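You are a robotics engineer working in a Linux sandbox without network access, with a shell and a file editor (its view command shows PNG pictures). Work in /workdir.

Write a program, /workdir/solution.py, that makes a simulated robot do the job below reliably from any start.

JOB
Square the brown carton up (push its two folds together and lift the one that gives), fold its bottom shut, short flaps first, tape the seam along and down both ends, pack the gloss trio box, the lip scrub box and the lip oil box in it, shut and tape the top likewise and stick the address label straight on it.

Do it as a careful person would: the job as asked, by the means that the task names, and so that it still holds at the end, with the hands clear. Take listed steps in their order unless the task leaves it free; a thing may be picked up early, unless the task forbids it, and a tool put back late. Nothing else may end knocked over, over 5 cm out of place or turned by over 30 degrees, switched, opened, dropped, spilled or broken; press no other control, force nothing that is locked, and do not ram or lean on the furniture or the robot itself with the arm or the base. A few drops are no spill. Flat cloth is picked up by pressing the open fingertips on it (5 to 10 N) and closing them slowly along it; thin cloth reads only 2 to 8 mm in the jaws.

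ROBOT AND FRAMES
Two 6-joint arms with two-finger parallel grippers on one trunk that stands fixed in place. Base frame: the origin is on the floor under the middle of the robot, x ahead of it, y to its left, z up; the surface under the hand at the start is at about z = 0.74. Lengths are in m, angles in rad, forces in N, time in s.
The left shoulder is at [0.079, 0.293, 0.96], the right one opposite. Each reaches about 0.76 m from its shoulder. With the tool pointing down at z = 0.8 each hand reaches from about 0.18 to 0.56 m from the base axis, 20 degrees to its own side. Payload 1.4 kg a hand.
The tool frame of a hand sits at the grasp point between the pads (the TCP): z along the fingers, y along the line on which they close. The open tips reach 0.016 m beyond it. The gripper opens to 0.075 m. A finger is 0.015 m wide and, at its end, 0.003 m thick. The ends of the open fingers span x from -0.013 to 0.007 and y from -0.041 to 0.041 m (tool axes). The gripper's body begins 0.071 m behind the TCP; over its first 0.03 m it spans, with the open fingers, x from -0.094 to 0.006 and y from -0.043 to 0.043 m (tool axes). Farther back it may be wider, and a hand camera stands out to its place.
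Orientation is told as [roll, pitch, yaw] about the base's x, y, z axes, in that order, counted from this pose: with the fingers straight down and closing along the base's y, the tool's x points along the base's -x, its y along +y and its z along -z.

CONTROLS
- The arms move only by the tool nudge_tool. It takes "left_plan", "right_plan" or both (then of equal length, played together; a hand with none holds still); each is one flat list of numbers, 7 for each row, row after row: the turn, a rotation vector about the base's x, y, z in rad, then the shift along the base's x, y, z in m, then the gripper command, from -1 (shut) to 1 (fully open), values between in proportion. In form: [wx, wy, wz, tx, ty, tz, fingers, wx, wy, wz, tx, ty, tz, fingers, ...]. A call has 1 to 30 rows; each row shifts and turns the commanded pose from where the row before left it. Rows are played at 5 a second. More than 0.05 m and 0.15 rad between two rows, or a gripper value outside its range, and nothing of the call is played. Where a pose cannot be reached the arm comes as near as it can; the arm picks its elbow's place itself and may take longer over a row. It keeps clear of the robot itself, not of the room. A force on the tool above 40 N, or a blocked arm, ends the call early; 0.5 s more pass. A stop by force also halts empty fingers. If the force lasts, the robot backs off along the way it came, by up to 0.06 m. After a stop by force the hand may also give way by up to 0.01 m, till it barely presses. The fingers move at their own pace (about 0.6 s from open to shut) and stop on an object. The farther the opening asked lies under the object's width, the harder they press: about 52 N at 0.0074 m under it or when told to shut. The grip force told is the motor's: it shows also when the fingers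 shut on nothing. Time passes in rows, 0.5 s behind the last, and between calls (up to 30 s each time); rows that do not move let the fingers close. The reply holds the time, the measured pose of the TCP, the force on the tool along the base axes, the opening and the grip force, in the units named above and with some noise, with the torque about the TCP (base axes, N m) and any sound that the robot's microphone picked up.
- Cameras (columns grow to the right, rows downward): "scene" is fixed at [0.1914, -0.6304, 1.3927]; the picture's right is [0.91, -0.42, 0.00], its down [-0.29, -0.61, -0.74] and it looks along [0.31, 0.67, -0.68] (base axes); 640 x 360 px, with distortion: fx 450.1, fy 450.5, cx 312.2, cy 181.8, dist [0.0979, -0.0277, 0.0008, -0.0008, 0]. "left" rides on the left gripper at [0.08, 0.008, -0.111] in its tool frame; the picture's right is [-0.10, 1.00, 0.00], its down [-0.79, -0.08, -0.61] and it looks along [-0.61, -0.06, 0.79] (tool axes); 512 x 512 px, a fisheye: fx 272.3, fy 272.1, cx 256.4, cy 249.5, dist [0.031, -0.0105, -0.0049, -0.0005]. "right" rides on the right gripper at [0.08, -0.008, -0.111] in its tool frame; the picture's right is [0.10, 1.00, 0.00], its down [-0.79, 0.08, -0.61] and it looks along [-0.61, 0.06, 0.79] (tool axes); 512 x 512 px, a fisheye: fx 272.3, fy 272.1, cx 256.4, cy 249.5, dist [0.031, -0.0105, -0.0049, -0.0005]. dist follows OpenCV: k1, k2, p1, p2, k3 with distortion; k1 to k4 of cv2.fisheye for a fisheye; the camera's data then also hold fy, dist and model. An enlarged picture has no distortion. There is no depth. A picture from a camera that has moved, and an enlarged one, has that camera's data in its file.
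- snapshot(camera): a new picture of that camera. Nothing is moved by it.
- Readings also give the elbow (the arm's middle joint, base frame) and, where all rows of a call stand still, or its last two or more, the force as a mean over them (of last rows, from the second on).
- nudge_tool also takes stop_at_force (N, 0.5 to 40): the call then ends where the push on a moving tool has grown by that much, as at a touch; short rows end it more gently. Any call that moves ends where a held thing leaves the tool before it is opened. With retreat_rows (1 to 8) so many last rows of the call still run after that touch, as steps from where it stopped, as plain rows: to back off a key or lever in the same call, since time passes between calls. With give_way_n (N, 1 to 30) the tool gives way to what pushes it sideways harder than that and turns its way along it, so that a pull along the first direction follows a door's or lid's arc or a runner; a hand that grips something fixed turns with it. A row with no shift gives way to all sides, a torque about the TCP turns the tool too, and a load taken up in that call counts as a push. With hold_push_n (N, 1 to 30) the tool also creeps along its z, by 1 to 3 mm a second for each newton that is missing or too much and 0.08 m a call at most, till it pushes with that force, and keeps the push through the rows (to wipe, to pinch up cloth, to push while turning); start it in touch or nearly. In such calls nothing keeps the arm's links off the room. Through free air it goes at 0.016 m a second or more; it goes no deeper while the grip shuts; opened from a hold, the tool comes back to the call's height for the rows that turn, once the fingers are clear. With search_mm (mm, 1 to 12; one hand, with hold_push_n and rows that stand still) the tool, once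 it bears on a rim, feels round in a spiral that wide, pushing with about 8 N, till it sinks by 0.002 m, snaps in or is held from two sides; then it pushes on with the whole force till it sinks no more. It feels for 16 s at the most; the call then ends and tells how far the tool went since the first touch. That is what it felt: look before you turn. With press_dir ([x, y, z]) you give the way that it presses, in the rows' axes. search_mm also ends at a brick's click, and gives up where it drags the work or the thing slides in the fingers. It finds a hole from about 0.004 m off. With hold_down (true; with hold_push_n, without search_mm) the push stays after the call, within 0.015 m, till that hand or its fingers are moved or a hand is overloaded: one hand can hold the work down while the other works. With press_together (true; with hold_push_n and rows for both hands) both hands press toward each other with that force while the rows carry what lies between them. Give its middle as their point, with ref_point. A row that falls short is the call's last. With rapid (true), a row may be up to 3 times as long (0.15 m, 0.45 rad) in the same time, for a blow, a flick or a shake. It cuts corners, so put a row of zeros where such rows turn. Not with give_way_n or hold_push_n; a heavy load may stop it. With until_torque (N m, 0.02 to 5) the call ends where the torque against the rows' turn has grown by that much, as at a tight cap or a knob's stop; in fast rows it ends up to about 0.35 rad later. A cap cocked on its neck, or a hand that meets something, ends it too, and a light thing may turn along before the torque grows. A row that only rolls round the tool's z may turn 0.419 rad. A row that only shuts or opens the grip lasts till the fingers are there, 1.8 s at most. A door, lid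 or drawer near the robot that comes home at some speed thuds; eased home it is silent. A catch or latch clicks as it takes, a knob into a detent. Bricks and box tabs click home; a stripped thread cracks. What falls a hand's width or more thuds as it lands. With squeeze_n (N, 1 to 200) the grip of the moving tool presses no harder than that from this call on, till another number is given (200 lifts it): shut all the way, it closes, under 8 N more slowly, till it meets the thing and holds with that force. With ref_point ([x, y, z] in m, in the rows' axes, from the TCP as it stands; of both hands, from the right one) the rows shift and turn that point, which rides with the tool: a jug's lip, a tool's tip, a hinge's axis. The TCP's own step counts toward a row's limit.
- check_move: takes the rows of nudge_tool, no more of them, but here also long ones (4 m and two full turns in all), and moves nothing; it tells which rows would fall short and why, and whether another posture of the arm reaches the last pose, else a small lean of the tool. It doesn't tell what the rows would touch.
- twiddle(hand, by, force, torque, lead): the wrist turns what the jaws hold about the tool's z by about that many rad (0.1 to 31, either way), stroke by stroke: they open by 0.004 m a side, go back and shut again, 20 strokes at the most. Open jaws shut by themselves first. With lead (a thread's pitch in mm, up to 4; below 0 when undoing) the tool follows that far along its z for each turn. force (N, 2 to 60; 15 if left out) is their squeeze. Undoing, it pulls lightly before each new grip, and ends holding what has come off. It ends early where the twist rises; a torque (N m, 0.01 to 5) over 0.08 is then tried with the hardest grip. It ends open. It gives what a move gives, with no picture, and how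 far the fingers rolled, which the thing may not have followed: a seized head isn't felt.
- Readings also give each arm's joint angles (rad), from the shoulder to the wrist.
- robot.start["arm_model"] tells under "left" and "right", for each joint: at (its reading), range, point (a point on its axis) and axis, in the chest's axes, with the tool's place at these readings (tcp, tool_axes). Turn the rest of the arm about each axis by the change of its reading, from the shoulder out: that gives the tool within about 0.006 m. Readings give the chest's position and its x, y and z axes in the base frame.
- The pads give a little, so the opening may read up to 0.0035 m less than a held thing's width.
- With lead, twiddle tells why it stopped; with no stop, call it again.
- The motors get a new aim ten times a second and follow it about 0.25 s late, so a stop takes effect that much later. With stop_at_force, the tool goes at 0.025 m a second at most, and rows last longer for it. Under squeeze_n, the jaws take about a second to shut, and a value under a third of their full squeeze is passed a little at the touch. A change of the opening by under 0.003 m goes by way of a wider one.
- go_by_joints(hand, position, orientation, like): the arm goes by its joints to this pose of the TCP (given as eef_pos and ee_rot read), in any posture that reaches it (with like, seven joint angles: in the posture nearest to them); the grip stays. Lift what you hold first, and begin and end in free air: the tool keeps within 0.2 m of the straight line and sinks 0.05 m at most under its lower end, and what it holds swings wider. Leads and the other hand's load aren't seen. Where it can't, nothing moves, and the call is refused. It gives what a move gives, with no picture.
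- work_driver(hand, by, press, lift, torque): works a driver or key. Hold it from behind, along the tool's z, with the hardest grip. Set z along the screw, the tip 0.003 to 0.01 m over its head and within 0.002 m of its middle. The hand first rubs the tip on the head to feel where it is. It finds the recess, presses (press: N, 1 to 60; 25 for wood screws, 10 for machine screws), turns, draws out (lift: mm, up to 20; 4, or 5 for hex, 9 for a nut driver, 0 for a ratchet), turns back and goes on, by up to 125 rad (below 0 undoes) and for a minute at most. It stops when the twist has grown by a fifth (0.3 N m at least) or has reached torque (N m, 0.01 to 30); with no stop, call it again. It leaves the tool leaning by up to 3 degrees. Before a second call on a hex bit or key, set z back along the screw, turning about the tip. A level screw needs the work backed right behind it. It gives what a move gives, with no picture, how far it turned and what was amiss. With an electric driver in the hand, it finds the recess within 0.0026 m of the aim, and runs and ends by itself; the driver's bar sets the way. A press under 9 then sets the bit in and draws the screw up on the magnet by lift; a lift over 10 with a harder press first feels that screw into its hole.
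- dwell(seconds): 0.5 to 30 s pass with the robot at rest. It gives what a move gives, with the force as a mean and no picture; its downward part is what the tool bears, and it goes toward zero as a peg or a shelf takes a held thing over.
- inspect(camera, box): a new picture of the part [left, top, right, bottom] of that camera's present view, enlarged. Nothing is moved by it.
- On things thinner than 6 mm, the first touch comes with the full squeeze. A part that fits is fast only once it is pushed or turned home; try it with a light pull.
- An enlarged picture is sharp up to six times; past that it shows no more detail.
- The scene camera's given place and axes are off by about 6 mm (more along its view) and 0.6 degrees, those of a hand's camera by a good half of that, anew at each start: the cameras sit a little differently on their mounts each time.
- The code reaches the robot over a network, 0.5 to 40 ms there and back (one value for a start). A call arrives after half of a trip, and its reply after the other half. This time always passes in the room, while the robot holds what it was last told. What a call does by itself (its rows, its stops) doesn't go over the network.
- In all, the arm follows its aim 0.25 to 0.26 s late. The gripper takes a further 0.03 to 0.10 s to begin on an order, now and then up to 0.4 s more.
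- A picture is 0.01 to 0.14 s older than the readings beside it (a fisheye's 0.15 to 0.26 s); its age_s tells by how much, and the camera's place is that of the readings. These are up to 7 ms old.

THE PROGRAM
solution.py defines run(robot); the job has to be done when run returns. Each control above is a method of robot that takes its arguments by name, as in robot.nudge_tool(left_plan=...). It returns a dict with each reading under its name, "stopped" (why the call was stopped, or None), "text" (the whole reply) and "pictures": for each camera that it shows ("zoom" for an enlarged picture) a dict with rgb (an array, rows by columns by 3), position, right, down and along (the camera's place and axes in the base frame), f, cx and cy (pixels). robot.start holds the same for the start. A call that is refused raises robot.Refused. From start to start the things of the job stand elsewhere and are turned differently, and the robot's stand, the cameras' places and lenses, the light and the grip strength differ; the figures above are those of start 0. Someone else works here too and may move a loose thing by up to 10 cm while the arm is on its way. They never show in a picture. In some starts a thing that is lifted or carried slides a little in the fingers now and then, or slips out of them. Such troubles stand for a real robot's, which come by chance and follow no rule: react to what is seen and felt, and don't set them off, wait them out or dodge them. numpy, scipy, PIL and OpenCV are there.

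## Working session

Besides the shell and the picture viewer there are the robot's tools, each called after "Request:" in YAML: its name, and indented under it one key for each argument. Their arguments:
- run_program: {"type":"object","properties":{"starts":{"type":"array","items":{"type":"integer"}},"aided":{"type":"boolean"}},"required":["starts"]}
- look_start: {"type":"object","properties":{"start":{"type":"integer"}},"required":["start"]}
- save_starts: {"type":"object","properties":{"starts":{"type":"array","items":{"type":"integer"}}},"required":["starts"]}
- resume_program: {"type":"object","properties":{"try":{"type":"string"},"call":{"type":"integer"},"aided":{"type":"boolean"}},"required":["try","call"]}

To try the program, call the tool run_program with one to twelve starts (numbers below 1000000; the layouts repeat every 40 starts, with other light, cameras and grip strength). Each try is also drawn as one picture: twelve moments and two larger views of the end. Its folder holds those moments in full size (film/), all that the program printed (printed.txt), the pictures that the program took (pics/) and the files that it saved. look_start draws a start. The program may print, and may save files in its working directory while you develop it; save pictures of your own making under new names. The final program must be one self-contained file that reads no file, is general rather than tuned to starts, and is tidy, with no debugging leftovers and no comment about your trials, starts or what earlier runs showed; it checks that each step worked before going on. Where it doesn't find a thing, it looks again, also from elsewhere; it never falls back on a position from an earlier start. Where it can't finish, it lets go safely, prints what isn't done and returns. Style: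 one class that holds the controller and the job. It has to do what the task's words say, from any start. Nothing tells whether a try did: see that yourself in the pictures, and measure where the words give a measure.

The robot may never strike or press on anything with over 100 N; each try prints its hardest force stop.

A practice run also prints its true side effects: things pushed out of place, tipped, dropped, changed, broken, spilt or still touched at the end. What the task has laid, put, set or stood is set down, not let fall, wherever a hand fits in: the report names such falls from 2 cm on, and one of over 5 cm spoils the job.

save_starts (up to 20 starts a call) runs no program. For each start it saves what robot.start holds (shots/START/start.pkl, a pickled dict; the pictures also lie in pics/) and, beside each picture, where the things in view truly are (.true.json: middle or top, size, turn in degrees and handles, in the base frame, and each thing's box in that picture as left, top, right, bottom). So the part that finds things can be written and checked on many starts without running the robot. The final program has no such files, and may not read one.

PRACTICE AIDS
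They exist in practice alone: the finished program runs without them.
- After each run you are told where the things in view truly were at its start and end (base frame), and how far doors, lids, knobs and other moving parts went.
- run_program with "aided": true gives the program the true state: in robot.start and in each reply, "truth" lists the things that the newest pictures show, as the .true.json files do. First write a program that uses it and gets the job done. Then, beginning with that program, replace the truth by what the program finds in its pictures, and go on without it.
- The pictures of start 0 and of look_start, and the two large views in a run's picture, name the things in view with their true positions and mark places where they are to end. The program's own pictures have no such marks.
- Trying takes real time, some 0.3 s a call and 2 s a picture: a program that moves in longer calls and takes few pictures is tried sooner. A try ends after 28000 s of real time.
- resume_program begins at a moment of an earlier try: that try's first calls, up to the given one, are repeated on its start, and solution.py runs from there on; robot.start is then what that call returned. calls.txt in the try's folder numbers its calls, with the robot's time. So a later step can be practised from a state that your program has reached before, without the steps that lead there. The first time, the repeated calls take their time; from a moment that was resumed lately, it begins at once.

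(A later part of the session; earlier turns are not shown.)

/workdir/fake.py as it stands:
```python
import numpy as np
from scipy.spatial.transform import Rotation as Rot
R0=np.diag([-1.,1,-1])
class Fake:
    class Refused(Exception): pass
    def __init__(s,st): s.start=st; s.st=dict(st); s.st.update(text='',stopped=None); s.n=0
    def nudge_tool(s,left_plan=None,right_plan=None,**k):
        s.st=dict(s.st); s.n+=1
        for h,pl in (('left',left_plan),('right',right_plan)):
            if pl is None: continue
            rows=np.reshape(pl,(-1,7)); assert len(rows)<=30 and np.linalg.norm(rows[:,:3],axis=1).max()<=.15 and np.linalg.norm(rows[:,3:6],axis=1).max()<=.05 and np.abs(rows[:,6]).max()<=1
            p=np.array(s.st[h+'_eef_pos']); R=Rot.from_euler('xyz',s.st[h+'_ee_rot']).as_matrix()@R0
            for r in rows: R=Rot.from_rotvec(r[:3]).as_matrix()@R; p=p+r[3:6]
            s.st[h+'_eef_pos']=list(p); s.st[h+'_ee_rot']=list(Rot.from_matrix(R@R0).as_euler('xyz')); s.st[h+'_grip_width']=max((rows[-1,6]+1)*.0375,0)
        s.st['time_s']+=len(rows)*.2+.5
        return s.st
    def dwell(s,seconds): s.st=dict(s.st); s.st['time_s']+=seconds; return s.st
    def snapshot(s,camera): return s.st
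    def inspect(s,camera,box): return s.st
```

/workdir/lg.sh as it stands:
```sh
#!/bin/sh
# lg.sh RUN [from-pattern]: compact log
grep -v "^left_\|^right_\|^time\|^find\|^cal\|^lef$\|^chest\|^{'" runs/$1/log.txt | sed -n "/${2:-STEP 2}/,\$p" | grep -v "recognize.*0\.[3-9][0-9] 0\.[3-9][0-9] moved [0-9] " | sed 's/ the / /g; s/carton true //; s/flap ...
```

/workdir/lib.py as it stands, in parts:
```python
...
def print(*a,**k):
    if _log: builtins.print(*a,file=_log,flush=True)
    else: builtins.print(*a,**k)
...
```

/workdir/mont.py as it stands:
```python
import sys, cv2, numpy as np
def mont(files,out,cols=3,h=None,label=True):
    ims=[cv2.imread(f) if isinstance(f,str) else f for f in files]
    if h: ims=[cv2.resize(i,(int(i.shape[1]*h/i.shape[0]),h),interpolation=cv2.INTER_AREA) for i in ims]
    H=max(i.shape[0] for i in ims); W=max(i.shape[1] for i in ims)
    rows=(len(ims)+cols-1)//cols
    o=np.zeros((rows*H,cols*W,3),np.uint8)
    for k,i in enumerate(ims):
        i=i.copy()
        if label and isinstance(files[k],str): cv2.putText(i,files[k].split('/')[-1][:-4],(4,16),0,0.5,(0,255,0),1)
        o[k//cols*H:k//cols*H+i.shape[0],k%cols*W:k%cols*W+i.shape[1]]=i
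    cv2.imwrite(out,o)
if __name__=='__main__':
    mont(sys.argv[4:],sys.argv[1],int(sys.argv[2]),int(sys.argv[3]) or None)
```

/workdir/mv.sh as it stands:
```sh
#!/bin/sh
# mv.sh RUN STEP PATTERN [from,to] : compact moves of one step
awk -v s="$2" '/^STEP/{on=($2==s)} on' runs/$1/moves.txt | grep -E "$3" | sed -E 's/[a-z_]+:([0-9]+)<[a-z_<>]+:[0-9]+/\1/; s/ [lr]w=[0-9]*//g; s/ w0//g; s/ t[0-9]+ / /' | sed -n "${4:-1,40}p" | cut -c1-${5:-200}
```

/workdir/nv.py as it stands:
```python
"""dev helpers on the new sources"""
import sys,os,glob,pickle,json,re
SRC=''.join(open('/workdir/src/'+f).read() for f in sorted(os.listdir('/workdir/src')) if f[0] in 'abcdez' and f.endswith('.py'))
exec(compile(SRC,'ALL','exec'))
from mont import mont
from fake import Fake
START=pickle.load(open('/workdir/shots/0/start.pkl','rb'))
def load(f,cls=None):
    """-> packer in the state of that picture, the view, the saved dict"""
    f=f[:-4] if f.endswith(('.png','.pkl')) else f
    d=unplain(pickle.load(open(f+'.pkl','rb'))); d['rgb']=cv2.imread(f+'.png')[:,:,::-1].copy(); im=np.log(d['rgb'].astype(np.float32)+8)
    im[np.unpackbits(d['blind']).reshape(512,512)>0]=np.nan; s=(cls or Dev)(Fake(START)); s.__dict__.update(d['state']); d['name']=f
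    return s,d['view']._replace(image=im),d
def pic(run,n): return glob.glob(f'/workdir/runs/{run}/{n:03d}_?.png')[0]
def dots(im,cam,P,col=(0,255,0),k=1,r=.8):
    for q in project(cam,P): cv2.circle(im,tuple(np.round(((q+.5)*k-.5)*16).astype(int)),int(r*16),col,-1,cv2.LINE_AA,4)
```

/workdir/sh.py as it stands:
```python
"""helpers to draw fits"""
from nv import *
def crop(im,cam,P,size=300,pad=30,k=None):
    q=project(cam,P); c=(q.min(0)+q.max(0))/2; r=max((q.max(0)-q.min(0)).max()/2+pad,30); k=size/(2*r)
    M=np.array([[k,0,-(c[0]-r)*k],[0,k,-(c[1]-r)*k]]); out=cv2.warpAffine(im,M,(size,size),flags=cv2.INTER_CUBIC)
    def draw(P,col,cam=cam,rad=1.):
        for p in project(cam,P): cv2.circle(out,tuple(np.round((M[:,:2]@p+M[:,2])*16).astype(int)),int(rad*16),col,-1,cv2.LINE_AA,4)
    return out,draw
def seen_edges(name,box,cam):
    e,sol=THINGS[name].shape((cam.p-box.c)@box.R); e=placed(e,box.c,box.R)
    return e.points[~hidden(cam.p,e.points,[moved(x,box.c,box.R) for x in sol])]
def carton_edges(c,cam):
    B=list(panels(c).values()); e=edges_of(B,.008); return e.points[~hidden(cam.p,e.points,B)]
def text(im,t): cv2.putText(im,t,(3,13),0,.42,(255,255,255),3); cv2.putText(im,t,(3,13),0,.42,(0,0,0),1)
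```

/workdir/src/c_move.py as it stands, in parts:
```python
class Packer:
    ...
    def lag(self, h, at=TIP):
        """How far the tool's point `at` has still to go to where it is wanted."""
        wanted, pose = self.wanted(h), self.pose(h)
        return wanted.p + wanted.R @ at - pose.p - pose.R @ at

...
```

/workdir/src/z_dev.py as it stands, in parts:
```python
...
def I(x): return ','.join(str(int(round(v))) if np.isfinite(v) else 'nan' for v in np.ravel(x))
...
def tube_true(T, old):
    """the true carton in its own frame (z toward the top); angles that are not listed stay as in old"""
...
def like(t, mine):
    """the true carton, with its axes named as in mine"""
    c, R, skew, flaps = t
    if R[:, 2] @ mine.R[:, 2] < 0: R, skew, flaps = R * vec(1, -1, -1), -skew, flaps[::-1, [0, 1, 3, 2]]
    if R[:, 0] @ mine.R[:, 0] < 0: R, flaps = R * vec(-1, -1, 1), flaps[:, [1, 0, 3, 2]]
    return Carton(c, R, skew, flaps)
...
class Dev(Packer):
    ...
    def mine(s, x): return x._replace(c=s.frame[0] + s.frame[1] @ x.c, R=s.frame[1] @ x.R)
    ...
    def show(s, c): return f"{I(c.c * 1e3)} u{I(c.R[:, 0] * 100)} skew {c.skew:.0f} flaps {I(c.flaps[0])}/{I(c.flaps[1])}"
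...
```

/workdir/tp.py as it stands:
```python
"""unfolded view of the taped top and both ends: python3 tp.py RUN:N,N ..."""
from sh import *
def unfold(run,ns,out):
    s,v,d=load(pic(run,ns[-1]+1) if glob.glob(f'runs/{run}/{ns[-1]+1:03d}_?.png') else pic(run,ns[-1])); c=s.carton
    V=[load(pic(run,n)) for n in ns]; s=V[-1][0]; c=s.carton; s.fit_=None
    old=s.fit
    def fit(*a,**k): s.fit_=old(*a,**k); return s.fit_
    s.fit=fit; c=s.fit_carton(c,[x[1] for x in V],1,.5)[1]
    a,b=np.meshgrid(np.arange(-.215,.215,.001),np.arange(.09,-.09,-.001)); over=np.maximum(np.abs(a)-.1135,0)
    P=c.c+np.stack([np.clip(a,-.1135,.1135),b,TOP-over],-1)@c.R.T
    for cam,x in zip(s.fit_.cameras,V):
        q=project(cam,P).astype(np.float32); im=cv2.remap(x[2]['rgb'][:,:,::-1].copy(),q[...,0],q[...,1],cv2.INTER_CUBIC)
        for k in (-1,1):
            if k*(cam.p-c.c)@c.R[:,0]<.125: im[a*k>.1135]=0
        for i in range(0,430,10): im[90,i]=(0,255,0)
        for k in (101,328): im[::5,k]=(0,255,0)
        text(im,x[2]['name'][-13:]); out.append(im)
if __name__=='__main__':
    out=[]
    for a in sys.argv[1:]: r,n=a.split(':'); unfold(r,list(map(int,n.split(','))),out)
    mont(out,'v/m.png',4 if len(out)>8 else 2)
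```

```bash
cd /workdir; ./mv.sh 055_start142 6 "roll_on|hold_|roller" 25,36 200 | cut -c1-160; for r in 120 121 125 133 137 140 132; do ./mv.sh 055_start$r 6 "roll_on|hold_" 1,60 200 | grep -B1 -m1 " 1737 " | head -1 | cut -c1-150; done
```

```text
292 1751 r:501,-107,1095 lag-10,17,31 F3,-2,-2 w22 q16,1,106,4,60,-31 l:357,-7,931 lag12,-8,9 F-2,3,22 w49 q-48,13,107,25,81,-10 lbf=94 fbf=90 bbf=90 bw=92 rbf=
     roller aim -101,12,72 at -119,-16 side 25 | true gun c -126,-8,191 handle -79,1,273 carton -8,-5,0 0,0,1
293 1751 r:499,-107,1093 lag-9,17,34 F1,-4,-6 w22 q16,1,106,5,60,-31 l:358,-7,932 lag11,-7,8 F-2,2,22 w49 q-48,13,107,24,81,-10 lbf=94 fbf=90 bbf=90 bw=92 rbf=9
     roller aim -93,12,74 at -115,-18 side 27 | true gun c -126,-9,189 handle -78,1,271 carton -8,-5,0 0,0,0
294 1751 r:497,-104,1091 lag-17,22,36 F13,-6,-1 w22 q17,0,106,5,61,-30 l:358,-7,932 lag11,-7,8 F-3,2,22 w49 q-48,13,107,24,81,-10 lbf=94 fbf=90 bbf=90 bw=92 rbf
     roller aim -78,12,75 at -111,-20 side 28 | true gun c -125,-8,188 handle -76,2,269 carton -8,-5,0 0,0,0
295 1751 r:484,-98,1098 lag-16,24,30 F16,-8,-2 w23 q18,-2,107,6,63,-29 l:354,-4,931 lag16,-11,9 F-5,3,23 w49 q-48,12,107,25,82,-10 lbf=94 fbf=90 bbf=90 bw=92 rb
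     roller aim -58,12,77 at -96,-14 side 29 | true gun c -124,-8,187 handle -77,1,269 carton -13,-6,4 -1,-1,0
296 1751 r:475,-90,1107 lag-18,23,20 F17,-9,-1 w24 q20,-4,108,6,64,-26 l:348,1,931 lag22,-16,10 F-7,5,26 w49 q-48,12,107,28,82,-10 lbf=94 fbf=90 bbf=90 bw=92 rb
     roller aim -38,12,79 at -79,-5 side 23 | true gun c -129,-8,187 handle -84,2,270 carton -19,-6,8 -3,-4,0
302 1751 r:473,-89,1108 lag-29,31,19 F17,-10,0 w24 q20,-4,108,5,64,-26 l:346,2,931 lag23,-17,9 F-6,6,26 w49 q-48,12,107,28,82,-10 lbf=94 fbf=90 bbf=90 bw=92 rbf
     roller aim -18,12,80 at -77,-4 side 22 | true gun c -130,-8,186 handle -85,1,270 carton -20,-5,9 -3,-4,0
349 1751 r:434,-51,1124 lag2,0,3 F6,0,5 w22 q24,-6,108,5,57,-20 l:345,-10,934 lag11,-4,7 F-3,3,20 w48 q-51,12,107,26,78,-17 lbf=96 fbf=90 bbf=90 bw=92
491 1751 r:430,-74,1123 lag1,-1,1 F4,0,5 w22 q21,-11,113,3,58,-17 l:344,-28,929 lag9,-8,12 F-2,2,20 w49 q-52,15,104,27,79,-14 lbf=99 bbf=90 fbf=91 bw=
380 1751 r:445,-93,1124 lag-1,-1,1 F5,0,5 w22 q16,-8,109,6,51,-21 l:352,-47,932 lag11,-5,9 F-2,3,19 w49 q-53,19,98,28,78,-17 lbf=95 fbf=90 bbf=90 bw=9
355 1751 r:449,-93,1122 lag0,0,3 F6,0,5 w22 q16,-6,107,8,51,-23 l:355,-37,930 lag10,-8,10 F-2,4,20 w49 q-52,18,100,29,77,-18 lbf=93 bbf=90 fbf=90 bw=9
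330 1751 r:452,-112,1125 lag8,-6,0 F2,-1,8 w22 q12,-6,107,9,46,-21 l:373,-63,931 lag8,-9,9 F-3,3,19 w48 q-52,25,90,30,77,-17 lbf=97 bbf=90 fbf=91 bw=9
300 1751 r:445,-86,1122 lag2,1,6 F4,0,5 w22 q18,-7,109,6,55,-19 l:357,-35,932 lag10,-7,8 F-2,3,20 w49 q-52,17,100,28,79,-15 lbf=94 fbf=90 bbf=90 bw=92
373 1751 r:413,-170,1123 lag1,0,3 F4,-2,6 w22 q0,-13,111,17,32,-32 l:329,-130,934 lag6,-6,6 F-2,4,19 w49 q-64,32,79,37,67,-30 lbf=96 bbf=90 fbf=90 bw=
```

```bash
cd /workdir; ./mv.sh 055_start142 6 "roll_on|hold_|roller" 1,24 200 | sed 's/ l:.* q[-0-9,]* / /' | cut -c1-130; python3 tp.py 055_start142:49,50 2>&1 | tail -1; ls runs/055_start142/film | head -20
```

```text
279 933 lbf=94 fbf=51 bbf=46 rbf=93 bw=92
280 1728 lbf=94 fbf=90 bbf=90 bw=92 rbf=92
281 1751 r:546,-127,1063 lag-2,0,2 F7,0,-3 w22 q9,11,105,-7,49,-31 lbf=94 fbf=90 bbf=90 bw=92 rbf=92
     roller aim -165,-48,72 at -165,-50 side 1 | true gun c -173,6,156 handle -129,5,240 carton -8,-4,0 0,0,0
282 1751 r:532,-119,1064 lag0,1,0 F6,0,-3 w22 q10,8,109,-9,50,-30 lbf=94 fbf=90 bbf=90 bw=92 rbf=92
     roller aim -150,-48,72 at -150,-48 side 0 | true gun c -157,5,157 handle -113,4,241 carton -8,-4,0 0,0,0
283 1751 r:521,-111,1066 lag0,-1,-2 F6,0,-3 w22 q12,6,111,-9,52,-30 lbf=94 fbf=90 bbf=90 bw=92 rbf=92
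     roller aim -138,-48,72 at -138,-46 side -1 | true gun c -143,5,159 handle -97,5,243 carton -8,-4,0 0,0,0
284 1751 r:511,-106,1060 lag0,1,5 F12,-2,-3 w22 q13,4,113,-10,54,-27 lbf=94 fbf=90 bbf=90 bw=92 rbf=92
     roller aim -126,-48,72 at -118,-53 side 2 | true gun c -135,2,152 handle -92,3,237 carton -8,-5,0 0,0,1
285 1751 r:506,-102,1077 lag-1,2,-1 F7,-5,-8 w22 q14,3,112,-8,54,-28 lbf=94 fbf=90 bbf=90 bw=92 rbf=92 heard: rip
     roller aim -118,-37,72 at -117,-36 side 1 | true gun c -129,3,170 handle -83,3,254 carton -8,-5,0 0,0,1
286 1751 r:504,-100,1085 lag1,0,2 F6,-4,-8 w22 q15,2,111,-6,54,-29 lbf=94 fbf=90 bbf=90 bw=92 rbf=92
     roller aim -118,-26,72 at -117,-28 side 0 | true gun c -127,5,179 handle -80,5,262 carton -8,-5,0 0,0,1
287 1751 r:504,-99,1098 lag2,-1,0 F6,-4,-8 w22 q15,1,108,-3,54,-29 lbf=94 fbf=90 bbf=90 bw=92 rbf=92 heard: rip
     roller aim -118,-14,72 at -117,-14 side -1 | true gun c -126,5,192 handle -79,5,275 carton -8,-5,0 0,0,1
288 1751 r:492,-88,1123 lag14,-13,-14 F0,0,-5 w22 q15,0,105,-1,51,-27 lbf=94 fbf=90 bbf=90 bw=92 rbf=92
     roller aim -118,-3,72 at -97,10 side -11 | true gun c -107,11,216 handle -61,5,300 carton -8,-5,0 0,0,1
289 1751 r:499,-95,1134 lag7,-6,-12 F-5,0,-8 w22 q15,1,102,3,53,-27 lbf=94 fbf=90 bbf=90 bw=92 rbf=92
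     roller aim -118,10,72 at -107,21 side -6 | true gun c -113,9,227 handle -67,6,311 carton -8,-5,0 0,0,1
290 1751 r:498,-98,1131 lag4,0,1 F-4,-1,-7 w22 q15,1,101,6,55,-28 lbf=94 fbf=90 bbf=90 bw=92 rbf=92
     roller aim -114,20,72 at -107,18 side 4 | true gun c -114,3,224 handle -70,3,308 carton -8,-5,0 0,0,1
291 1751 r:498,-97,1123 lag-4,5,8 F3,1,-1 w22 q16,0,102,5,57,-28 lbf=94 fbf=90 bbf=90 bw=92 rbf=92 heard: rip
     roller aim -104,18,72 at -108,10 side 6 | true gun c -116,3,216 handle -71,5,299 carton -8,-5,0 0,0,1
00_0s.png
01_37s.png
02_62s.png
03_107s.png
04_161s.png
05_232s.png
06_290s.png
07_409s.png
08_511s.png
09_733s.png
10_880s.png
11_1028s.png
```

```bash
cd /workdir; cat rl2.py; python3 rl2.py 055 6 13 | cut -c1-200
```

```text
import sys,re,glob,numpy as np
for d in sorted(glob.glob(f'runs/{sys.argv[1]}_start*')):
    L=open(d+'/moves.txt').read().splitlines(); rows=[]
    def flush():
        if not rows: return
        def roller(l):
            m=re.search(r'c (\S+) handle (\S+)',l)
            if not m: return '?'
            c,h=[np.array(list(map(float,x.split(',')))) for x in m.groups()]; p=np.arctan2(h[2]-c[2],h[0]-c[0])+np.radians(10.5)
            return f"{c[0]-141*np.cos(p)+50*np.sin(p):.0f},{c[2]-141*np.sin(p)-50*np.cos(p)-53.5:.0f},{np.degrees(p):.0f}"
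        print(d[-2:],step,''.join('S' if 'snap' in m else 'r' if 'rip' in m else '.' for m,l in rows),*[roller(l) for m,l in rows[int(sys.argv[2]):int(sys.argv[3]) or None]])
    for i,l in enumerate(L):
        if l.startswith('STEP'): flush(); rows=[]; step=l.split()[1]
        if 'roller aim' in l:
            if 'aim -165' in l: flush(); rows=[]
            rows.append((L[i-1],l))
    flush()
20 6 ....rr.....r.rrrrrrrrrr...r...S -127,-12,71 -119,6,72 -117,13,72 -112,12,73 -108,14,72 -104,12,72 -94,12,74
20 13 ...r.r.....rrrrrrrrrrr....r..rS -126,-5,71 -114,8,73 -111,11,73 -109,11,74 -105,20,73 -100,10,73 -87,10,75
21 6 .....rr....r.rrrrrrrrr.r..r..rS -125,-11,71 -122,4,72 -121,10,72 -119,12,72 -115,15,72 -110,12,72 -109,12,72
21 13 ...rr.r....rrr.rrrrrrr....r...S -124,-11,71 -125,3,71 -122,12,72 -117,15,72 -111,18,72 -105,12,72 -90,11,74
25 6 ....r.r....r.rr.rrrrrrr...r...S -127,-14,72 -127,-6,72 -117,14,73 -113,15,74 -112,13,73 -112,12,72 -117,11,71
25 6 ....rr.....r.rrrrrrrrr.r..r..rS -125,-13,72 -125,-4,72 -122,6,73 -114,12,74 -112,17,73 -107,11,72 -93,11,75
25 6 ....r.r....r.rrrrrrrrr.r...r..rS -124,-12,72 -124,-5,72 -120,10,73 -116,11,73 -106,15,73 -107,12,73 -99,12,74
25 13 ...r..r....rr.rrrrrrrrr...r..rS -125,-11,72 -122,6,72 -117,11,73 -115,11,73 -110,14,73 -107,11,72 -91,11,75
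32 6 ....rr.....r.rrrrrrr.rr... -125,-7,72 -122,4,71 -113,12,73 -115,14,73 -109,13,73 -107,12,72 -90,11,75
32 6 ....rr.....r..rrrrrrr.r... -127,-8,71 -120,9,71 -114,15,72 -113,16,73 -108,12,73 -108,12,71 -96,12,74
32 6 ....rr.....r.rrrrrrrr.r... -126,-6,71 -126,2,71 -114,11,73 -113,15,73 -111,19,72 -103,12,72 -93,12,74
33 6 .....rrr.....rrrrrrrrr.r..r..rS -125,-10,72 -119,7,72 -115,17,73 -111,16,74 -112,13,74 -111,12,72 -90,12,75
33 13 ...rr.r....rrrrrrrrrrr....r..rS -124,-8,72 -115,9,73 -105,13,75 -108,11,75 -101,13,75 -101,10,73 -80,11,77
35 6 ....r.r....r.rrrrrrrrr.r...rr..S -127,-12,72 -126,-0,72 -117,14,72 -114,13,73 -111,12,72 -108,12,72 -92,11,75
35 6 .................rrrrrr....r...S -127,-9,72 -121,5,72 -117,12,73 -115,15,73 -106,13,73 -108,13,72 -87,12,76
35 6 .................rrrrrr....S.. -121,6,72 -121,6,72 -116,11,73 -116,11,73 -110,12,73 -109,12,72 -90,12,76
37 6 ....r.r....r..r...rrrrr...r..rS -125,-15,72 -127,-4,72 -119,7,73 -118,9,73 -110,12,73 -120,5,71 -117,7,71
37 13 ...rrr.....r.rrrrrrr.r... -125,-11,72 -125,-4,72 -119,10,73 -114,13,73 -108,15,73 -107,11,72 -94,11,74
38 6 .....rr. -125,-13,71 -125,-1,71
40 6 ...r..rr.....rrrrrrrrr.r...r..rS -127,-9,72 -121,8,72 -120,14,73 -115,18,74 -112,14,73 -110,13,72 -92,12,76
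42 6 ....r.r...r...... -125,-11,71 -104,13,72 -110,24,72 -108,21,73 -112,13,72 -125,-12,71 -127,-14,70
42 6 ....r.rr......... -124,-14,69 -67,12,78 -88,22,76 -96,22,73 -107,12,70 -118,6,67 -119,5,67
```

```bash
cd /workdir; grep " seam " runs/055*/log.txt | sed 's/runs.055_start//; s/.log.txt: *//'; cat tw.py
```

```text
120#60 seam #####################################################.##..#
120#94 seam ####################################################..#####
121#88 seam ###########################################################
121#124 seam ###########################################################
125#68 seam ########################################################...
125#76 seam ####################################################.......
125#83 seam ####################################################..##.##
125#123 seam ###########################################################
132#62 seam ...######################################################..
132#69 seam ...###############################.####################....
133#62 seam ###########################################################
133#100 seam #######################################################..##
135#71 seam #####################################################.....#
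135#78 seam #####################################################...###
135#85 seam #####################################################......
137#58 seam ###########################################################
137#96 seam ###########################################################
140#54 seam ###########################################################
142#66 seam ......................................#####################
from nv import *
# tw.py RUN:N ... : rectified unfolded seam (both pictures N-1 and N)
out=[]
for a in sys.argv[1:]:
    run,ns=a.split(':')
    for n in map(int,ns.split(',')):
        row=[]
        for k,m in ((-1,n-1),(1,n)):
            s,v,d=load(pic(run,m)); c,R,_,_=s.carton; cam=s.camera(v)
            along,across=np.meshgrid(np.arange(0,.185,.0007)*k,np.arange(.045,-.045,-.0007))
            if k<0: along=along[:,::-1]
            P=c+np.stack([np.clip(along,-.1135,.1135),across,TOP-np.maximum(np.abs(along)-.1135,0)],-1)@R.T
            px=project(cam,P).astype(np.float32); row.append(cv2.remap(d['rgb'][:,:,::-1].copy(),px[...,0],px[...,1],cv2.INTER_CUBIC))
        im=np.hstack(row); im=np.clip(im*(150/np.median(im[...,2])),0,255).astype(np.uint8); cv2.putText(im,f'{run[9:]}:{n}',(2,12),0,.45,(255,255,255),1); out.append(im)
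while len(out)%2: out.append(out[0]*0)
cv2.imwrite('v/m.png',np.vstack([np.hstack(out[i:i+2]) for i in range(0,len(out),2)]))
```

```bash
cd /workdir; python3 tw.py 055_start120:60,94 055_start121:88,124 055_start125:68,123 055_start133:62,100 055_start135:71 055_start137:58,96 055_start140:54
```

```text
(no output)
```

View /workdir/v/m.png

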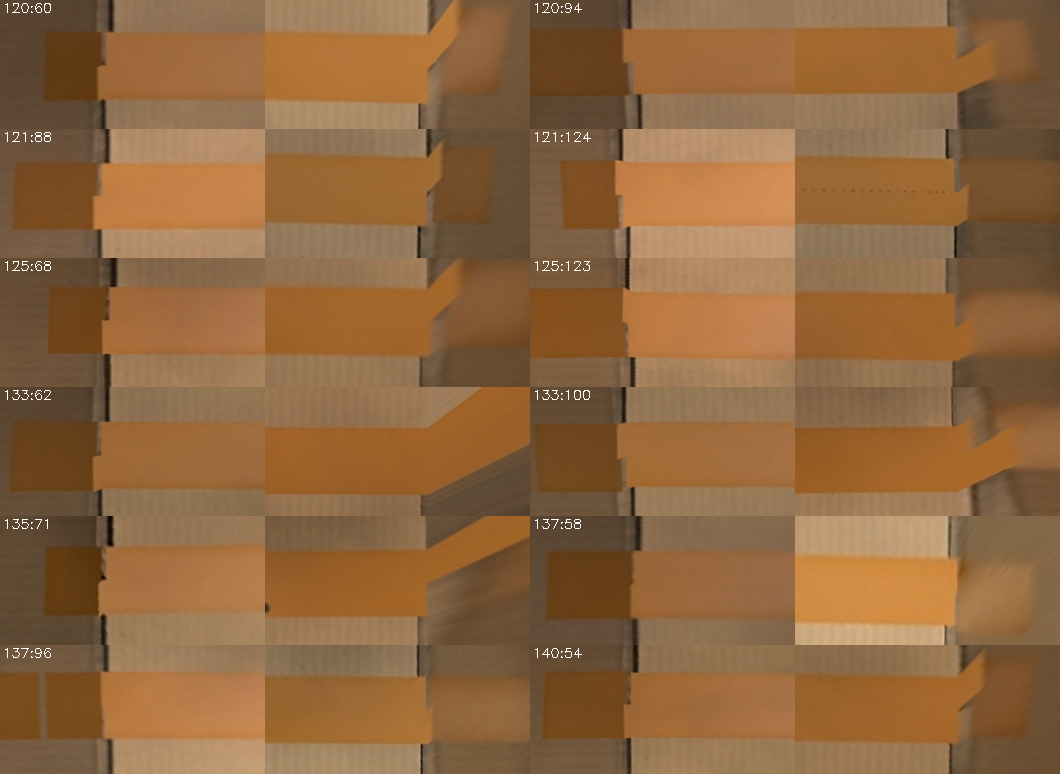

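```bash
cd /workdir; ./lg.sh 055_start121 "STEP 2" 200 | sed -n 1,24p; echo; ./lg.sh 055_start139 "STEP 1" 200 | sed -n 1,20p; ./mv.sh 055_start121 2 "square" 1,18 190
```

```text
S2 110 t202
  #33 recognize flat carton 0.74 0.29 moved 3 err -2,-1 -0.2 at 525,-253 -53 locate:1160
  #35 recognize flat carton 0.76 0.30 moved 20 err -2,-2 -0.2 at 411,-153 -88 locate:1160
  #39 413,-20,747 u1,-100,0 skew -88 0,1,0,-1/0,0,1,0 | guess off -6,-42,77 0,0,2 | fit 0.46/32 err -1,-3,0 0,0,-1 0 0,0,0,-1 square:1469
TROUBLE carton does not stay square ['square:1471']
  #41 413,-20,747 u1,-100,0 skew -88 0,1,0,-1/0,0,1,0 | guess off -1,-3,0 0,0,-1 | fit 0.50/6 err -1,-1,2 0,0,0 1 0,2,0,2 work:1953
  #43 recognize flat carton 0.74 0.27 moved 2 err 0,-1 0.2 at 413,-20 -89 locate:1160
  #49 415,-13,746 u-6,-100,0 skew -88 1,0,0,-1/0,-1,1,0 | guess off -3,-31,77 0,0,3 | fit 0.49/32 err 2,0,3 0,0,0 2 2,2,-1,2 square:1469
TROUBLE carton does not stay square ['square:1471']
  #51 415,-12,746 u-6,-100,0 skew -88 1,0,0,-1/0,-1,1,0 | guess off 2,0,3 0,0,0 | fit 0.51/6 err -2,-2,2 0,0,0 1 6,2,0,3 work:1953
  #53 recognize flat carton 0.72 0.29 moved 2 err -3,-1 0.1 at 412,-14 -93 locate:1160
  #55 recognize flat carton 0.74 0.27 moved 12 err -2,-2 0.0 at 414,-131 -89 locate:1160
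  #57 419,-63,823 u2,-100,0 skew -6 1,0,0,-1/0,-1,1,0 | guess off -6,22,0 0,0,-1 | fit 0.51/4 err 0,2,0 0,0,0 0 1,2,0,2 square:1469
S3 268 t615
  #61 301,-10,823 u0,-100,0 skew -5 0,0,0,-1/1,-1,0,0 | guess off 89,0,47 0,-90,0 | fit 0.52/30 err 1,0,0 0,0,0 -0 -1,3,1,0 roll:1520
TROUBLE carton does not stand up ['stand_up:1528']
  #63 301,-10,823 u0,-100,0 skew -5 0,0,1,-1/1,-1,0,0 | guess off 1,0,0 0,0,0 | fit 0.53/6 err 1,-1,0 0,0,0 0 0,1,4,1 work:1953
  #67 416,-5,823 u0,-100,0 skew -5 0,0,1,-1/1,-1,0,0 | guess off -26,-5,47 0,-90,0 | fit 0.51/6 err -2,2,0 0,0,-1 0 2,1,4,0 roll:1520
TROUBLE carton does not stand up ['stand_up:1528']
  #69 416,-5,823 u0,-100,0 skew -5 0,0,1,-1/1,-1,0,0 | guess off -1,2,0 0,0,-1 | fit 0.50/6 err 0,3,0 0,0,0 0 -1,4,1,1 work:1953
  #71 365,-10,871 u22,-98,0 skew 13 1,-1,0,0/0,0,-1,2 | guess off 25,0,-1 0,0,-13 | fit 0.54/3 err 4,-2,-1 0,0,0 0 1,0,1,0 roll:1520
S4 341 t824
  #73 383,-3,871 u0,-100,0 skew 10 1,-1,0,-1/0,0,0,1 | guess off 7,-7,-1 0,0,0 | fit 0.54/1 err -3,3,-1 0,0,0 0 2,0,-1,0 place_carton:1568
  #75 392,-2,871 u9,-100,0 skew 2 95,97,-1,-1/0,0,1,1 | guess off -12,2,-1 0,0,-5 | fit 0.51/1 err -1,0,-1 0,0,0 2 1,2,1,0 fold_short_flaps:1668

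S1 84 t167
  #27 recognize gloss trio box 0.61 0.42 moved 12 err -2,7 -0.3 at 298,217 -157 locate:1160
  #28 recognize lip scrub box 0.49 0.26 moved 19 err 3,5 -1.2 at 535,330 -78 locate:1160
  #29 recognize lip oil box 0.44 0.52 moved 15 err 3,0 -0.6 at 578,203 -171 locate:1160
S2 93 t181
  #31 recognize flat carton 0.73 0.29 moved 4 err -3,-1 0.1 at 406,-215 -84 locate:1160
  #33 recognize flat carton 0.68 0.26 moved 8 err -3,0 0.3 at 375,-155 -90 locate:1160
TROUBLE carton is not seen clearly ['square:1469', 'see_carton:2082', 'see_carton:1218']
  #41 342,-18,824 u-56,-83,0 skew 2 0,1,0,-1/0,0,1,0 | guess off 14,17,-2 0,0,0 | fit 0.49/6 err 3,0,0 0,0,0 2 3,1,5,2 work:1953
TROUBLE left arm cannot reach a place on its way ['square:1462', 'move:803']
  #43 332,-31,824 u-56,-83,0 skew 2 0,1,0,-1/0,0,1,0 | guess off 13,13,0 0,0,0 | fit 0.58/6 err 3,3,0 0,0,0 -0 -1,0,3,-2 work:1953
TROUBLE left arm cannot reach a place on its way ['square:1462', 'move:803']
  #45 327,-36,824 u-58,-82,0 skew 2 0,1,1,-1/0,0,1,0 | guess off 9,8,0 0,0,1 | fit 0.51/6 err 2,2,0 0,0,0 0 2,3,-1,1 work:1953
END call 198 t479
STEP 2 square the carton up call 110 real 519
133 933 l:391,63,797 lag1,-1,-3 F0,0,2 q-24,39,100,31,112,-28 bw=178
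134 933 r:408,-370,791 lag2,-1,1 F-5,2,1 q-14,33,106,47,70,-107 bw=178
135 1449 l:385,60,749 lag7,-3,5 F0,1,2 q-25,46,101,24,112,-29 r:402,-367,757 lag8,0,-5 F-1,-2,10 q-14,37,109,41,71,-106 bw=178
136 1452 r:405,-368,761 lag4,0,-1 F0,0,-3 q-14,37,108,42,71,-106 bw=178
137 1454 r:405,-333,759 lag4,-7,-1 F4,-3,-2 q-9,36,111,39,69,-102 bw=178
138 1459 l:386,56,750 lag7,1,-1 F-3,16,7 q-25,46,101,23,112,-29 r:404,-329,758 lag5,-13,-2 F-3,-10,2 q-9,36,111,39,67,-103 bw=178
139 1459 l:386,56,750 lag6,1,-1 F-2,15,4 q-25,45,101,23,112,-29 r:412,-321,818 lag-4,-8,-1 F1,-14,-1 q-5,27,109,46,72,-98 bw=178
140 1459 l:387,54,751 lag6,4,-1 F-2,21,3 q-25,45,101,23,112,-30 r:412,-319,821 lag-4,-11,-4 F1,-22,1 q-5,26,109,47,71,-98 bw=178
141 1459 l:388,63,750 lag5,-4,-1 F2,7,0 q-23,45,104,20,117,-28 r:416,-301,877 lag-11,10,-6 F2,-11,1 q2,20,104,54,81,-89 bw=178
142 1459 l:388,72,747 lag4,-12,2 F0,9,6 q-20,46,106,16,121,-27 r:413,-264,932 lag-11,49,-19 F-2,-17,6 q17,21,93,66,100,-73 bw=178
143 1459 l:387,75,746 lag5,-14,1 F-2,9,7 q-18,46,109,11,127,-26 r:408,-247,953 lag-7,84,-36 F-4,-22,9 q23,23,87,74,107,-66 bw=178
144 1461 l:388,75,747 lag4,-15,1 F-2,10,2 q-17,46,110,10,127,-26 r:398,-249,946 lag3,98,-30 F-3,-24,11 q23,26,86,77,108,-64 bw=178
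145 1462 l:387,178,939 lag1,-1,1 F0,0,-3 q-8,22,91,64,114,-11 bw=178 heard: thud
146 1463 r:391,-49,844 lag6,-7,19 F-5,-4,1 q41,43,75,62,87,-52 bw=178
148 1465 r:403,-234,961 lag1,-1,0 F0,1,-3 q17,20,86,75,89,-75 bw=178
190 933 l:403,83,794 lag0,-2,0 F-2,1,2 q-21,41,97,34,113,-22 bw=178
191 933 r:402,-350,792 lag0,-1,0 F-4,0,1 q-11,31,110,45,70,-102 bw=178
```

```bash
cd /workdir; cat > sq.py <<'E'
import sys,re,glob
for run in sys.argv[1:]:
  for d in sorted(glob.glob(f'runs/{run}_start*')):
    step=0;rows=[]
    def flush():
        if len(rows)>5:
            f=lambda l,h: re.search(h+r':(\S+) lag(\S+) F(\S+)',l)
            n=lambda m,i,k:int(m.group(i).split(',')[k])
            a=lambda l:(re.search(r'bw=(\d+)',l) or [0,'?'])[1]
            P=[l for l in rows if f(l,' l') and f(l,' r')]
            print(d[-3:],'lev',n(f(P[0],' l'),2,2),n(f(P[0],' r'),2,2),'z',n(f(P[1],' l'),1,2),n(f(P[1],' r'),1,2),'x',n(f(P[1],' l'),2,0),n(f(P[1],' r'),2,0),' '.join(f"{a(l)}({n(f(l,' r'),2,1)-n(f(l,' l'),2,1)})" for l in P[1:]), [a(l) for l in rows[-2:]])
    for l in open(d+'/moves.txt'):
        if l.startswith('STEP'): flush(); rows=[]; step=int(l.split()[1]); continue
        if step==2 and 'square:' in l and 'see_carton' not in l and 'lay_flat' not in l:
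            if 'arrive' in l and rows and 'arrive' not in rows[-1] and 'settle' not in rows[-1]: flush(); rows=[]
            rows.append(l)
    flush()
E
python3 sq.py 053 055; cat runs/055_start121/printed.txt | head; ls runs/055_start121 | grep -v "_[lr]\.\|step"
```

```text
t80 lev 5 -1 z 750 757 x 5 -2 178(-10) 178(-6) 152(-20) 129(-15) 98(-20) 79(-21) 70(-29) ['45', '95']
t81 lev 6 -4 z 749 757 x 7 4 178(-13) 178(-9) 153(-24) 130(-18) 100(-17) 82(-19) 74(-23) ['45', '95']
t82 lev 0 -2 z 756 754 x 9 1 178(-9) 178(-4) 153(-18) 130(-13) 99(-13) 80(-16) 69(-21) ['49', '95']
t84 lev 4 -2 z 751 755 x 5 4 178(-10) 178(-5) 178(-11) 127(-20) 96(-22) 76(-24) 69(-28) ['50', '96']
t85 lev 3 -1 z 753 754 x 7 3 178(-10) 178(-5) 152(-21) 130(-14) 99(-14) 79(-17) 69(-23) ['45', '88']
t87 lev 2 -2 z 754 757 x 6 4 178(-9) 162(-9) 154(-19) 132(-11) 100(-14) 80(-17) 72(-24) ['45', '97']
t88 lev 7 -1 z 749 756 x 4 2 178(-9) 178(-4) 153(-16) 132(-8) 100(-9) 82(-10) 73(-19) ['45', '97']
t90 lev 4 -2 z 752 756 x 6 6 178(-5) 178(1) 178(-4) 178(24) 178(71) 85(-2) 76(-11) ['45', '99']
t90 lev 3 -1 z 754 907 x 1 5 74(-23) 67(-26) ['45', '87']
t91 lev 1 0 z 754 753 x 8 4 178(-14) 178(-8) 153(-23) 130(-15) 99(-15) 80(-16) 70(-21) ['49', '94']
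t92 lev 3 1 z 753 753 x 7 5 178(-10) 178(-4) 178(-8) 178(20) 178(68) 86(-1) 77(-10) ['45', '99']
t92 lev 2 0 z 758 911 x -2 0 77(-23) 69(-28) ['45', '99']
t92 lev 2 0 z 757 911 x 1 0 76(-21) 70(-27) ['45', '98']
t94 lev 2 -2 z 754 756 x 7 4 178(-12) 178(-6) 154(-19) 132(-11) 101(-10) 81(-15) 73(-23) ['45', '98']
t94 lev 1 0 z 757 905 x 2 0 73(-26) 67(-25) ['45', '84']
120 lev 4 0 z 752 756 x 4 0 178(-12) 178(-6) 154(-21) 131(-13) 100(-14) 80(-18) 71(-27) ['45', '97']
121 lev 5 -5 z 750 758 x 7 5 178(-14) 178(-9) 178(-15) 178(14) 178(61) 178(98) 178(113) ['178', '178']
121 lev 5 -4 z 750 758 x 5 3 178(-14) 178(-10) 178(-15) 178(14) 178(62) 178(102) 178(119) ['178', '178']
121 lev 6 -4 z 748 758 x 7 4 178(-14) 178(-10) 154(-25) 132(-17) 101(-18) 82(-19) 73(-27) ['45', '96']
125 lev 4 -2 z 752 755 x 6 2 178(-10) 178(-5) 153(-21) 130(-15) 98(-17) 78(-20) 69(-25) ['45', '88']
132 lev 2 -1 z 754 756 x 6 4 178(-8) 178(-2) 178(-6) 178(22) 178(71) 87(2) 80(-5) ['45', '96']
133 lev 5 1 z 750 754 x 5 2 178(-9) 178(-2) 156(-12) 133(-7) 102(-5) 83(-7) 74(-18) ['45', '88']
135 lev 3 1 z 754 753 x 7 5 178(-8) 178(-2) 178(-6) 132(-7) 101(-9) 81(-13) 73(-21) ['45', '98']
137 lev 5 -2 z 751 756 x 9 4 178(-11) 178(-8) 178(-13) 178(18) 178(65) 86(0) 76(-13) ['45', '97']
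138 lev 4 -1 z 752 754 x 8 5 178(-8) 178(-4) 153(-18) 131(-10) 96(-18) 77(-19) 70(-24) ['50', '96']
139 lev 4 -3 z 752 756 x 6 3 178(-9) 178(-4) 153(-19) 130(-12) 98(-15) 79(-16) 70(-21) ['45', '88']
139 lev -32 -3 z 786 913 x -1 -19 71(-22) 66(-18) ['71', '66']
139 lev -31 -1 z 787 910 x 0 -15 72(-18) 69(-12) ['72', '69']
140 lev 4 -1 z 751 754 x 5 3 178(-7) 178(-3) 178(-7) 178(20) 178(66) 85(-3) 76(-11) ['45', '97']
142 lev 5 1 z 751 753 x 5 7 178(-11) 178(-5) 154(-19) 132(-11) 101(-11) 81(-16) 72(-24) ['45', '97']
Trying to square the carton up: the carton does not stay square.
Trying to square the carton up: the carton does not stay square.
Trying to stand the carton bottom up: the carton does not stand up.
Trying to stand the carton bottom up: the carton does not stand up.
calls.txt
film
film.png
log.txt
moves.txt
pics
printed.txt
solution.py
```

```bash
cd /workdir; ./mv.sh 055_start139 2 "square|see_carton" 1,30 170 | tail -14; ./mv.sh 055_start121 3 "roll" 1,40 170 | grep -v see_carton | head -24; python3 tp.py 055_start139:34,35,36,37,38,39
```

```text
128 1208 l:326,104,1002 lag-1,0,-3 F6,0,2 w75 q-15,2,109,49,130,-31 bw=88
131 1208 r:333,-120,1008 lag0,-1,1 F5,2,2 w75 q41,-4,105,60,89,-85 bw=88
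134 1208 l:308,99,1074 lag1,1,-9 F-1,2,-2 w75 q-21,-6,97,62,117,-45 bw=88
137 1208 r:240,-34,1031 lag0,2,0 F2,-1,1 w75 q84,5,107,70,137,-91 bw=88
140 1208 l:339,81,1049 lag1,1,2 F-4,2,-4 w75 q-24,5,90,63,113,-42 bw=88
143 1208 r:250,-12,997 lag0,-1,2 F0,-5,-1 w75 q83,17,103,67,141,-77 bw=88
150 1208 l:288,85,1033 lag0,-1,0 F-3,3,-3 w75 q-52,-4,98,64,86,49 bw=88
153 1208 r:270,-126,1014 lag-1,2,-1 F2,0,3 w75 q27,-16,115,53,71,15 bw=88
156 933 l:411,98,790 lag1,0,2 F-6,2,1 q-17,63,63,70,129,22 bw=88
157 933 r:266,-120,955 lag0,2,-2 F-3,-4,-3 q43,11,98,71,90,-12 bw=88
158 1449 l:412,95,784 lag-2,1,-32 F-1,5,18 q-17,64,63,68,131,22 r:269,-116,916 lag-2,0,-3 F0,0,2 q43,13,105,63,90,-12 bw=88
159 1452 r:268,-118,916 lag0,2,-2 F-2,-3,-2 q43,13,105,63,90,-12 bw=88
160 1454 r:291,-88,917 lag-8,-5,-3 F-3,-4,-1 q44,19,97,63,90,-12 bw=78
161 1459 l:411,91,786 lag-1,5,-34 F1,9,15 q-17,63,64,68,132,21 r:300,-79,913 lag-19,-17,0 F3,3,2 q44,18,98,59,90,-12 bw=71
269 1514 l:386,108,841 lag4,0,2 F2,1,3 w41 q-8,35,152,-65,132,-96 bw=96
271 1514 r:393,-230,840 lag3,-1,2 F0,-1,3 w42 q-18,37,145,-49,24,70 bw=96
272 1515 l:391,83,822 lag-1,1,0 F-2,2,4 w41 q-13,42,149,-72,127,-100 r:391,-204,820 lag5,-2,2 F0,-2,3 w42 q-13,45,147,-65,27,78 bw=96
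273 740 r:396,-205,822 lag-1,-1,0 F-2,-1,3 w42 q-13,45,146,-66,27,78 bw=96
274 1518 l:389,65,823 lag1,4,0 F-1,5,4 w41 q-16,43,148,-73,125,-101 r:392,-188,822 lag3,-3,0 F0,-4,3 w42 q-10,46,147,-71,30,82 bw=91
275 1518 l:394,117,904 lag-5,3,-6 F1,2,3 w41 q-4,43,93,77,143,-95 r:396,-136,908 lag-8,-4,-10 F0,-4,4 w42 q1,38,98,69,37,90 bw=92 ftf=8
276 1518 l:391,155,897 lag-1,0,0 F-6,-2,1 w41 q2,44,92,81,138,-89 r:392,-176,896 lag-3,1,1 F-5,2,0 w42 q-5,40,97,74,42,82 bw=95
301 1514 l:276,160,842 lag3,0,0 F1,-1,4 w41 q8,20,163,-24,150,-76 bw=95
302 1514 r:273,-180,843 lag4,-1,-1 F0,-3,2 w42 q-14,22,160,-15,27,66 bw=95
303 1515 l:275,135,821 lag4,0,2 F2,3,3 w41 q0,32,165,-50,147,-89 r:272,-155,822 lag5,0,0 F0,-2,2 w42 q-6,31,164,-42,29,81 bw=95
304 740 l:280,135,822 lag-1,0,0 F-1,2,2 w41 q0,32,165,-50,147,-89 r:281,-156,822 lag-4,0,0 F-2,-1,3 w42 q-6,32,163,-43,30,82 bw=95
305 1518 l:274,117,824 lag4,3,-1 F2,2,2 w41 q-5,33,166,-57,145,-95 r:273,-139,822 lag4,-2,0 F1,-1,2 w42 q-1,34,165,-53,32,89 bw=95
306 1518 l:392,116,902 lag-4,5,-5 F0,2,2 w41 q-3,39,101,65,149,-95 r:387,-138,896 lag1,-2,0 F0,-2,2 w42 q0,41,100,71,33,87 bw=96
307 1518 l:391,155,896 lag-3,0,-1 F-6,-2,0 w41 q3,42,99,73,145,-85 r:391,-175,894 lag-3,0,1 F-5,3,1 w42 q-6,44,97,76,36,80 bw=95
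330 1514 l:384,166,840 lag4,0,4 F1,1,3 w41 q3,29,155,-55,135,-87 bw=95
331 1514 r:387,-172,839 lag3,0,4 F2,-1,3 w42 q-6,35,150,-55,35,86 bw=95
332 1515 l:387,142,822 lag1,-1,2 F-2,2,4 w41 q-2,36,154,-65,131,-91 r:387,-147,820 lag3,0,3 F-2,-2,4 w42 q-1,41,149,-64,39,90 bw=95
333 1518 l:387,123,824 lag1,4,0 F-2,4,3 w41 q-6,37,154,-67,128,-93 r:385,-129,821 lag4,-3,2 F2,-5,2 w42 q3,42,149,-68,41,93 bw=91
334 1518 l:388,112,904 lag1,7,-3 F-1,1,2 w41 q-6,34,99,65,136,-97 r:388,-136,900 lag1,-4,-1 F2,-1,2 w42 q1,36,101,66,38,90 bw=103
335 1518 l:390,154,899 lag-1,0,0 F-6,-3,1 w41 q0,35,98,70,132,-90 r:388,-174,897 lag0,0,0 F-5,2,0 w42 q-5,38,99,71,41,82 bw=103
```

View /workdir/v/m.png

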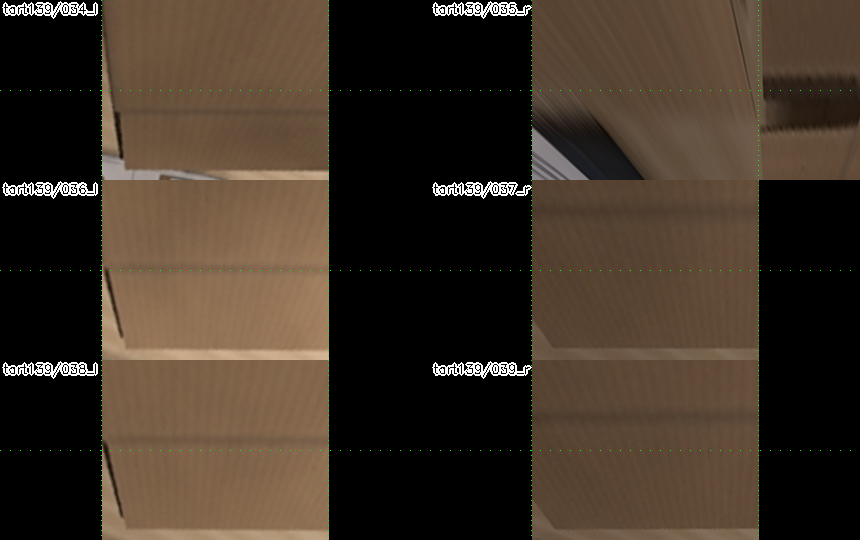

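```bash
cd /workdir; ./mv.sh 055_start139 2 "square" 1,17 170 | tail -7; python3 mont.py v/m.png 4 340 runs/055_start139/03[4-9]_?.png runs/055_start139/04[01]_?.png; python3 - <<'E'
from nv import *
for n in range(34,42):
    s,v,d=load(pic('055_start139',n)); t=tube_true(d['fresh'],None); print(n,s.show(s.carton),'| true',t and s.show(like(s.mine(t),s.carton)))
print({k:I(v.c[:2]*1e3) for k,v in s.room.items() if not k.startswith('carton')})
E
```

```text
121 1459 l:363,59,751 lag3,-1,-1 F-1,5,3 q-23,43,111,12,122,-27 r:371,-205,913 lag-7,-16,-1 F-4,-5,1 q23,15,102,61,87,-68 bw=98
122 1459 l:363,58,750 lag2,1,-2 F1,1,0 q-21,44,114,5,129,-27 r:369,-156,913 lag-4,-15,3 F-4,-4,0 q30,20,96,63,87,-60 bw=79
123 1461 l:361,53,757 lag5,7,-9 F0,2,-1 q-21,44,114,4,132,-27 r:365,-146,905 lag0,-14,11 F-4,-4,2 q32,22,95,63,87,-59 bw=70
124 1462 l:365,176,943 lag1,0,-3 F-1,0,-3 q-9,18,95,63,115,-10 bw=72
125 1463 r:348,-70,851 lag18,12,10 F-7,-8,3 q43,38,84,63,88,-46 bw=45 ltf=5
127 1465 r:363,-237,959 lag2,1,0 F0,1,-3 q20,12,96,73,90,-70 bw=88
156 933 l:411,98,790 lag1,0,2 F-6,2,1 q-17,63,63,70,129,22 bw=88
34 375,-64,824 u0,-100,0 skew 0 flaps 0,0,0,0/0,0,0,0 | true 342,-18,824 u-56,-83,0 skew 2 flaps 0,1,0,-1/0,0,1,0
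35 375,-64,824 u0,-100,0 skew 0 flaps 0,0,0,0/0,0,0,0 | true 342,-18,824 u-56,-83,0 skew 2 flaps 0,1,0,-1/0,0,1,0
36 414,-54,823 u-55,-83,0 skew -4 flaps -3,1,0,0/0,0,0,0 | true 342,-18,824 u-56,-83,0 skew 2 flaps 0,1,0,-1/0,0,1,0
37 414,-54,823 u-55,-83,0 skew -4 flaps -3,1,0,0/0,0,0,0 | true 342,-18,824 u-56,-83,0 skew 2 flaps 0,1,0,-1/0,0,1,0
38 425,-47,821 u-55,-83,0 skew -14 flaps -4,2,0,1/0,0,0,0 | true 342,-18,824 u-56,-83,0 skew 2 flaps 0,1,0,-1/0,0,1,0
39 425,-47,821 u-55,-83,0 skew -14 flaps -4,2,0,1/0,0,0,0 | true 342,-18,824 u-56,-83,0 skew 2 flaps 0,1,0,-1/0,0,1,0
40 356,-1,821 u-56,-83,0 skew -13 flaps -2,1,0,-4/0,0,0,0 | true 342,-18,824 u-56,-83,0 skew 2 flaps 0,1,0,-1/0,0,1,0
41 356,-1,821 u-56,-83,0 skew -13 flaps -2,1,0,-4/0,0,0,0 | true 342,-18,824 u-56,-83,0 skew 2 flaps 0,1,0,-1/0,0,1,0
{'table': '600,0', 'trunk': '-25,0', 'mast': '-100,0', 'side wall': '886,632', 'rear wall': '1146,-168', 'clutter': '586,-1068', 'leaflet': '841,-198', 'gloss trio box': '298,217', 'lip scrub box': '535,330', 'lip oil box': '578,203', 'label feeder': '600,92', 'tape gun': '469,-605'}
```

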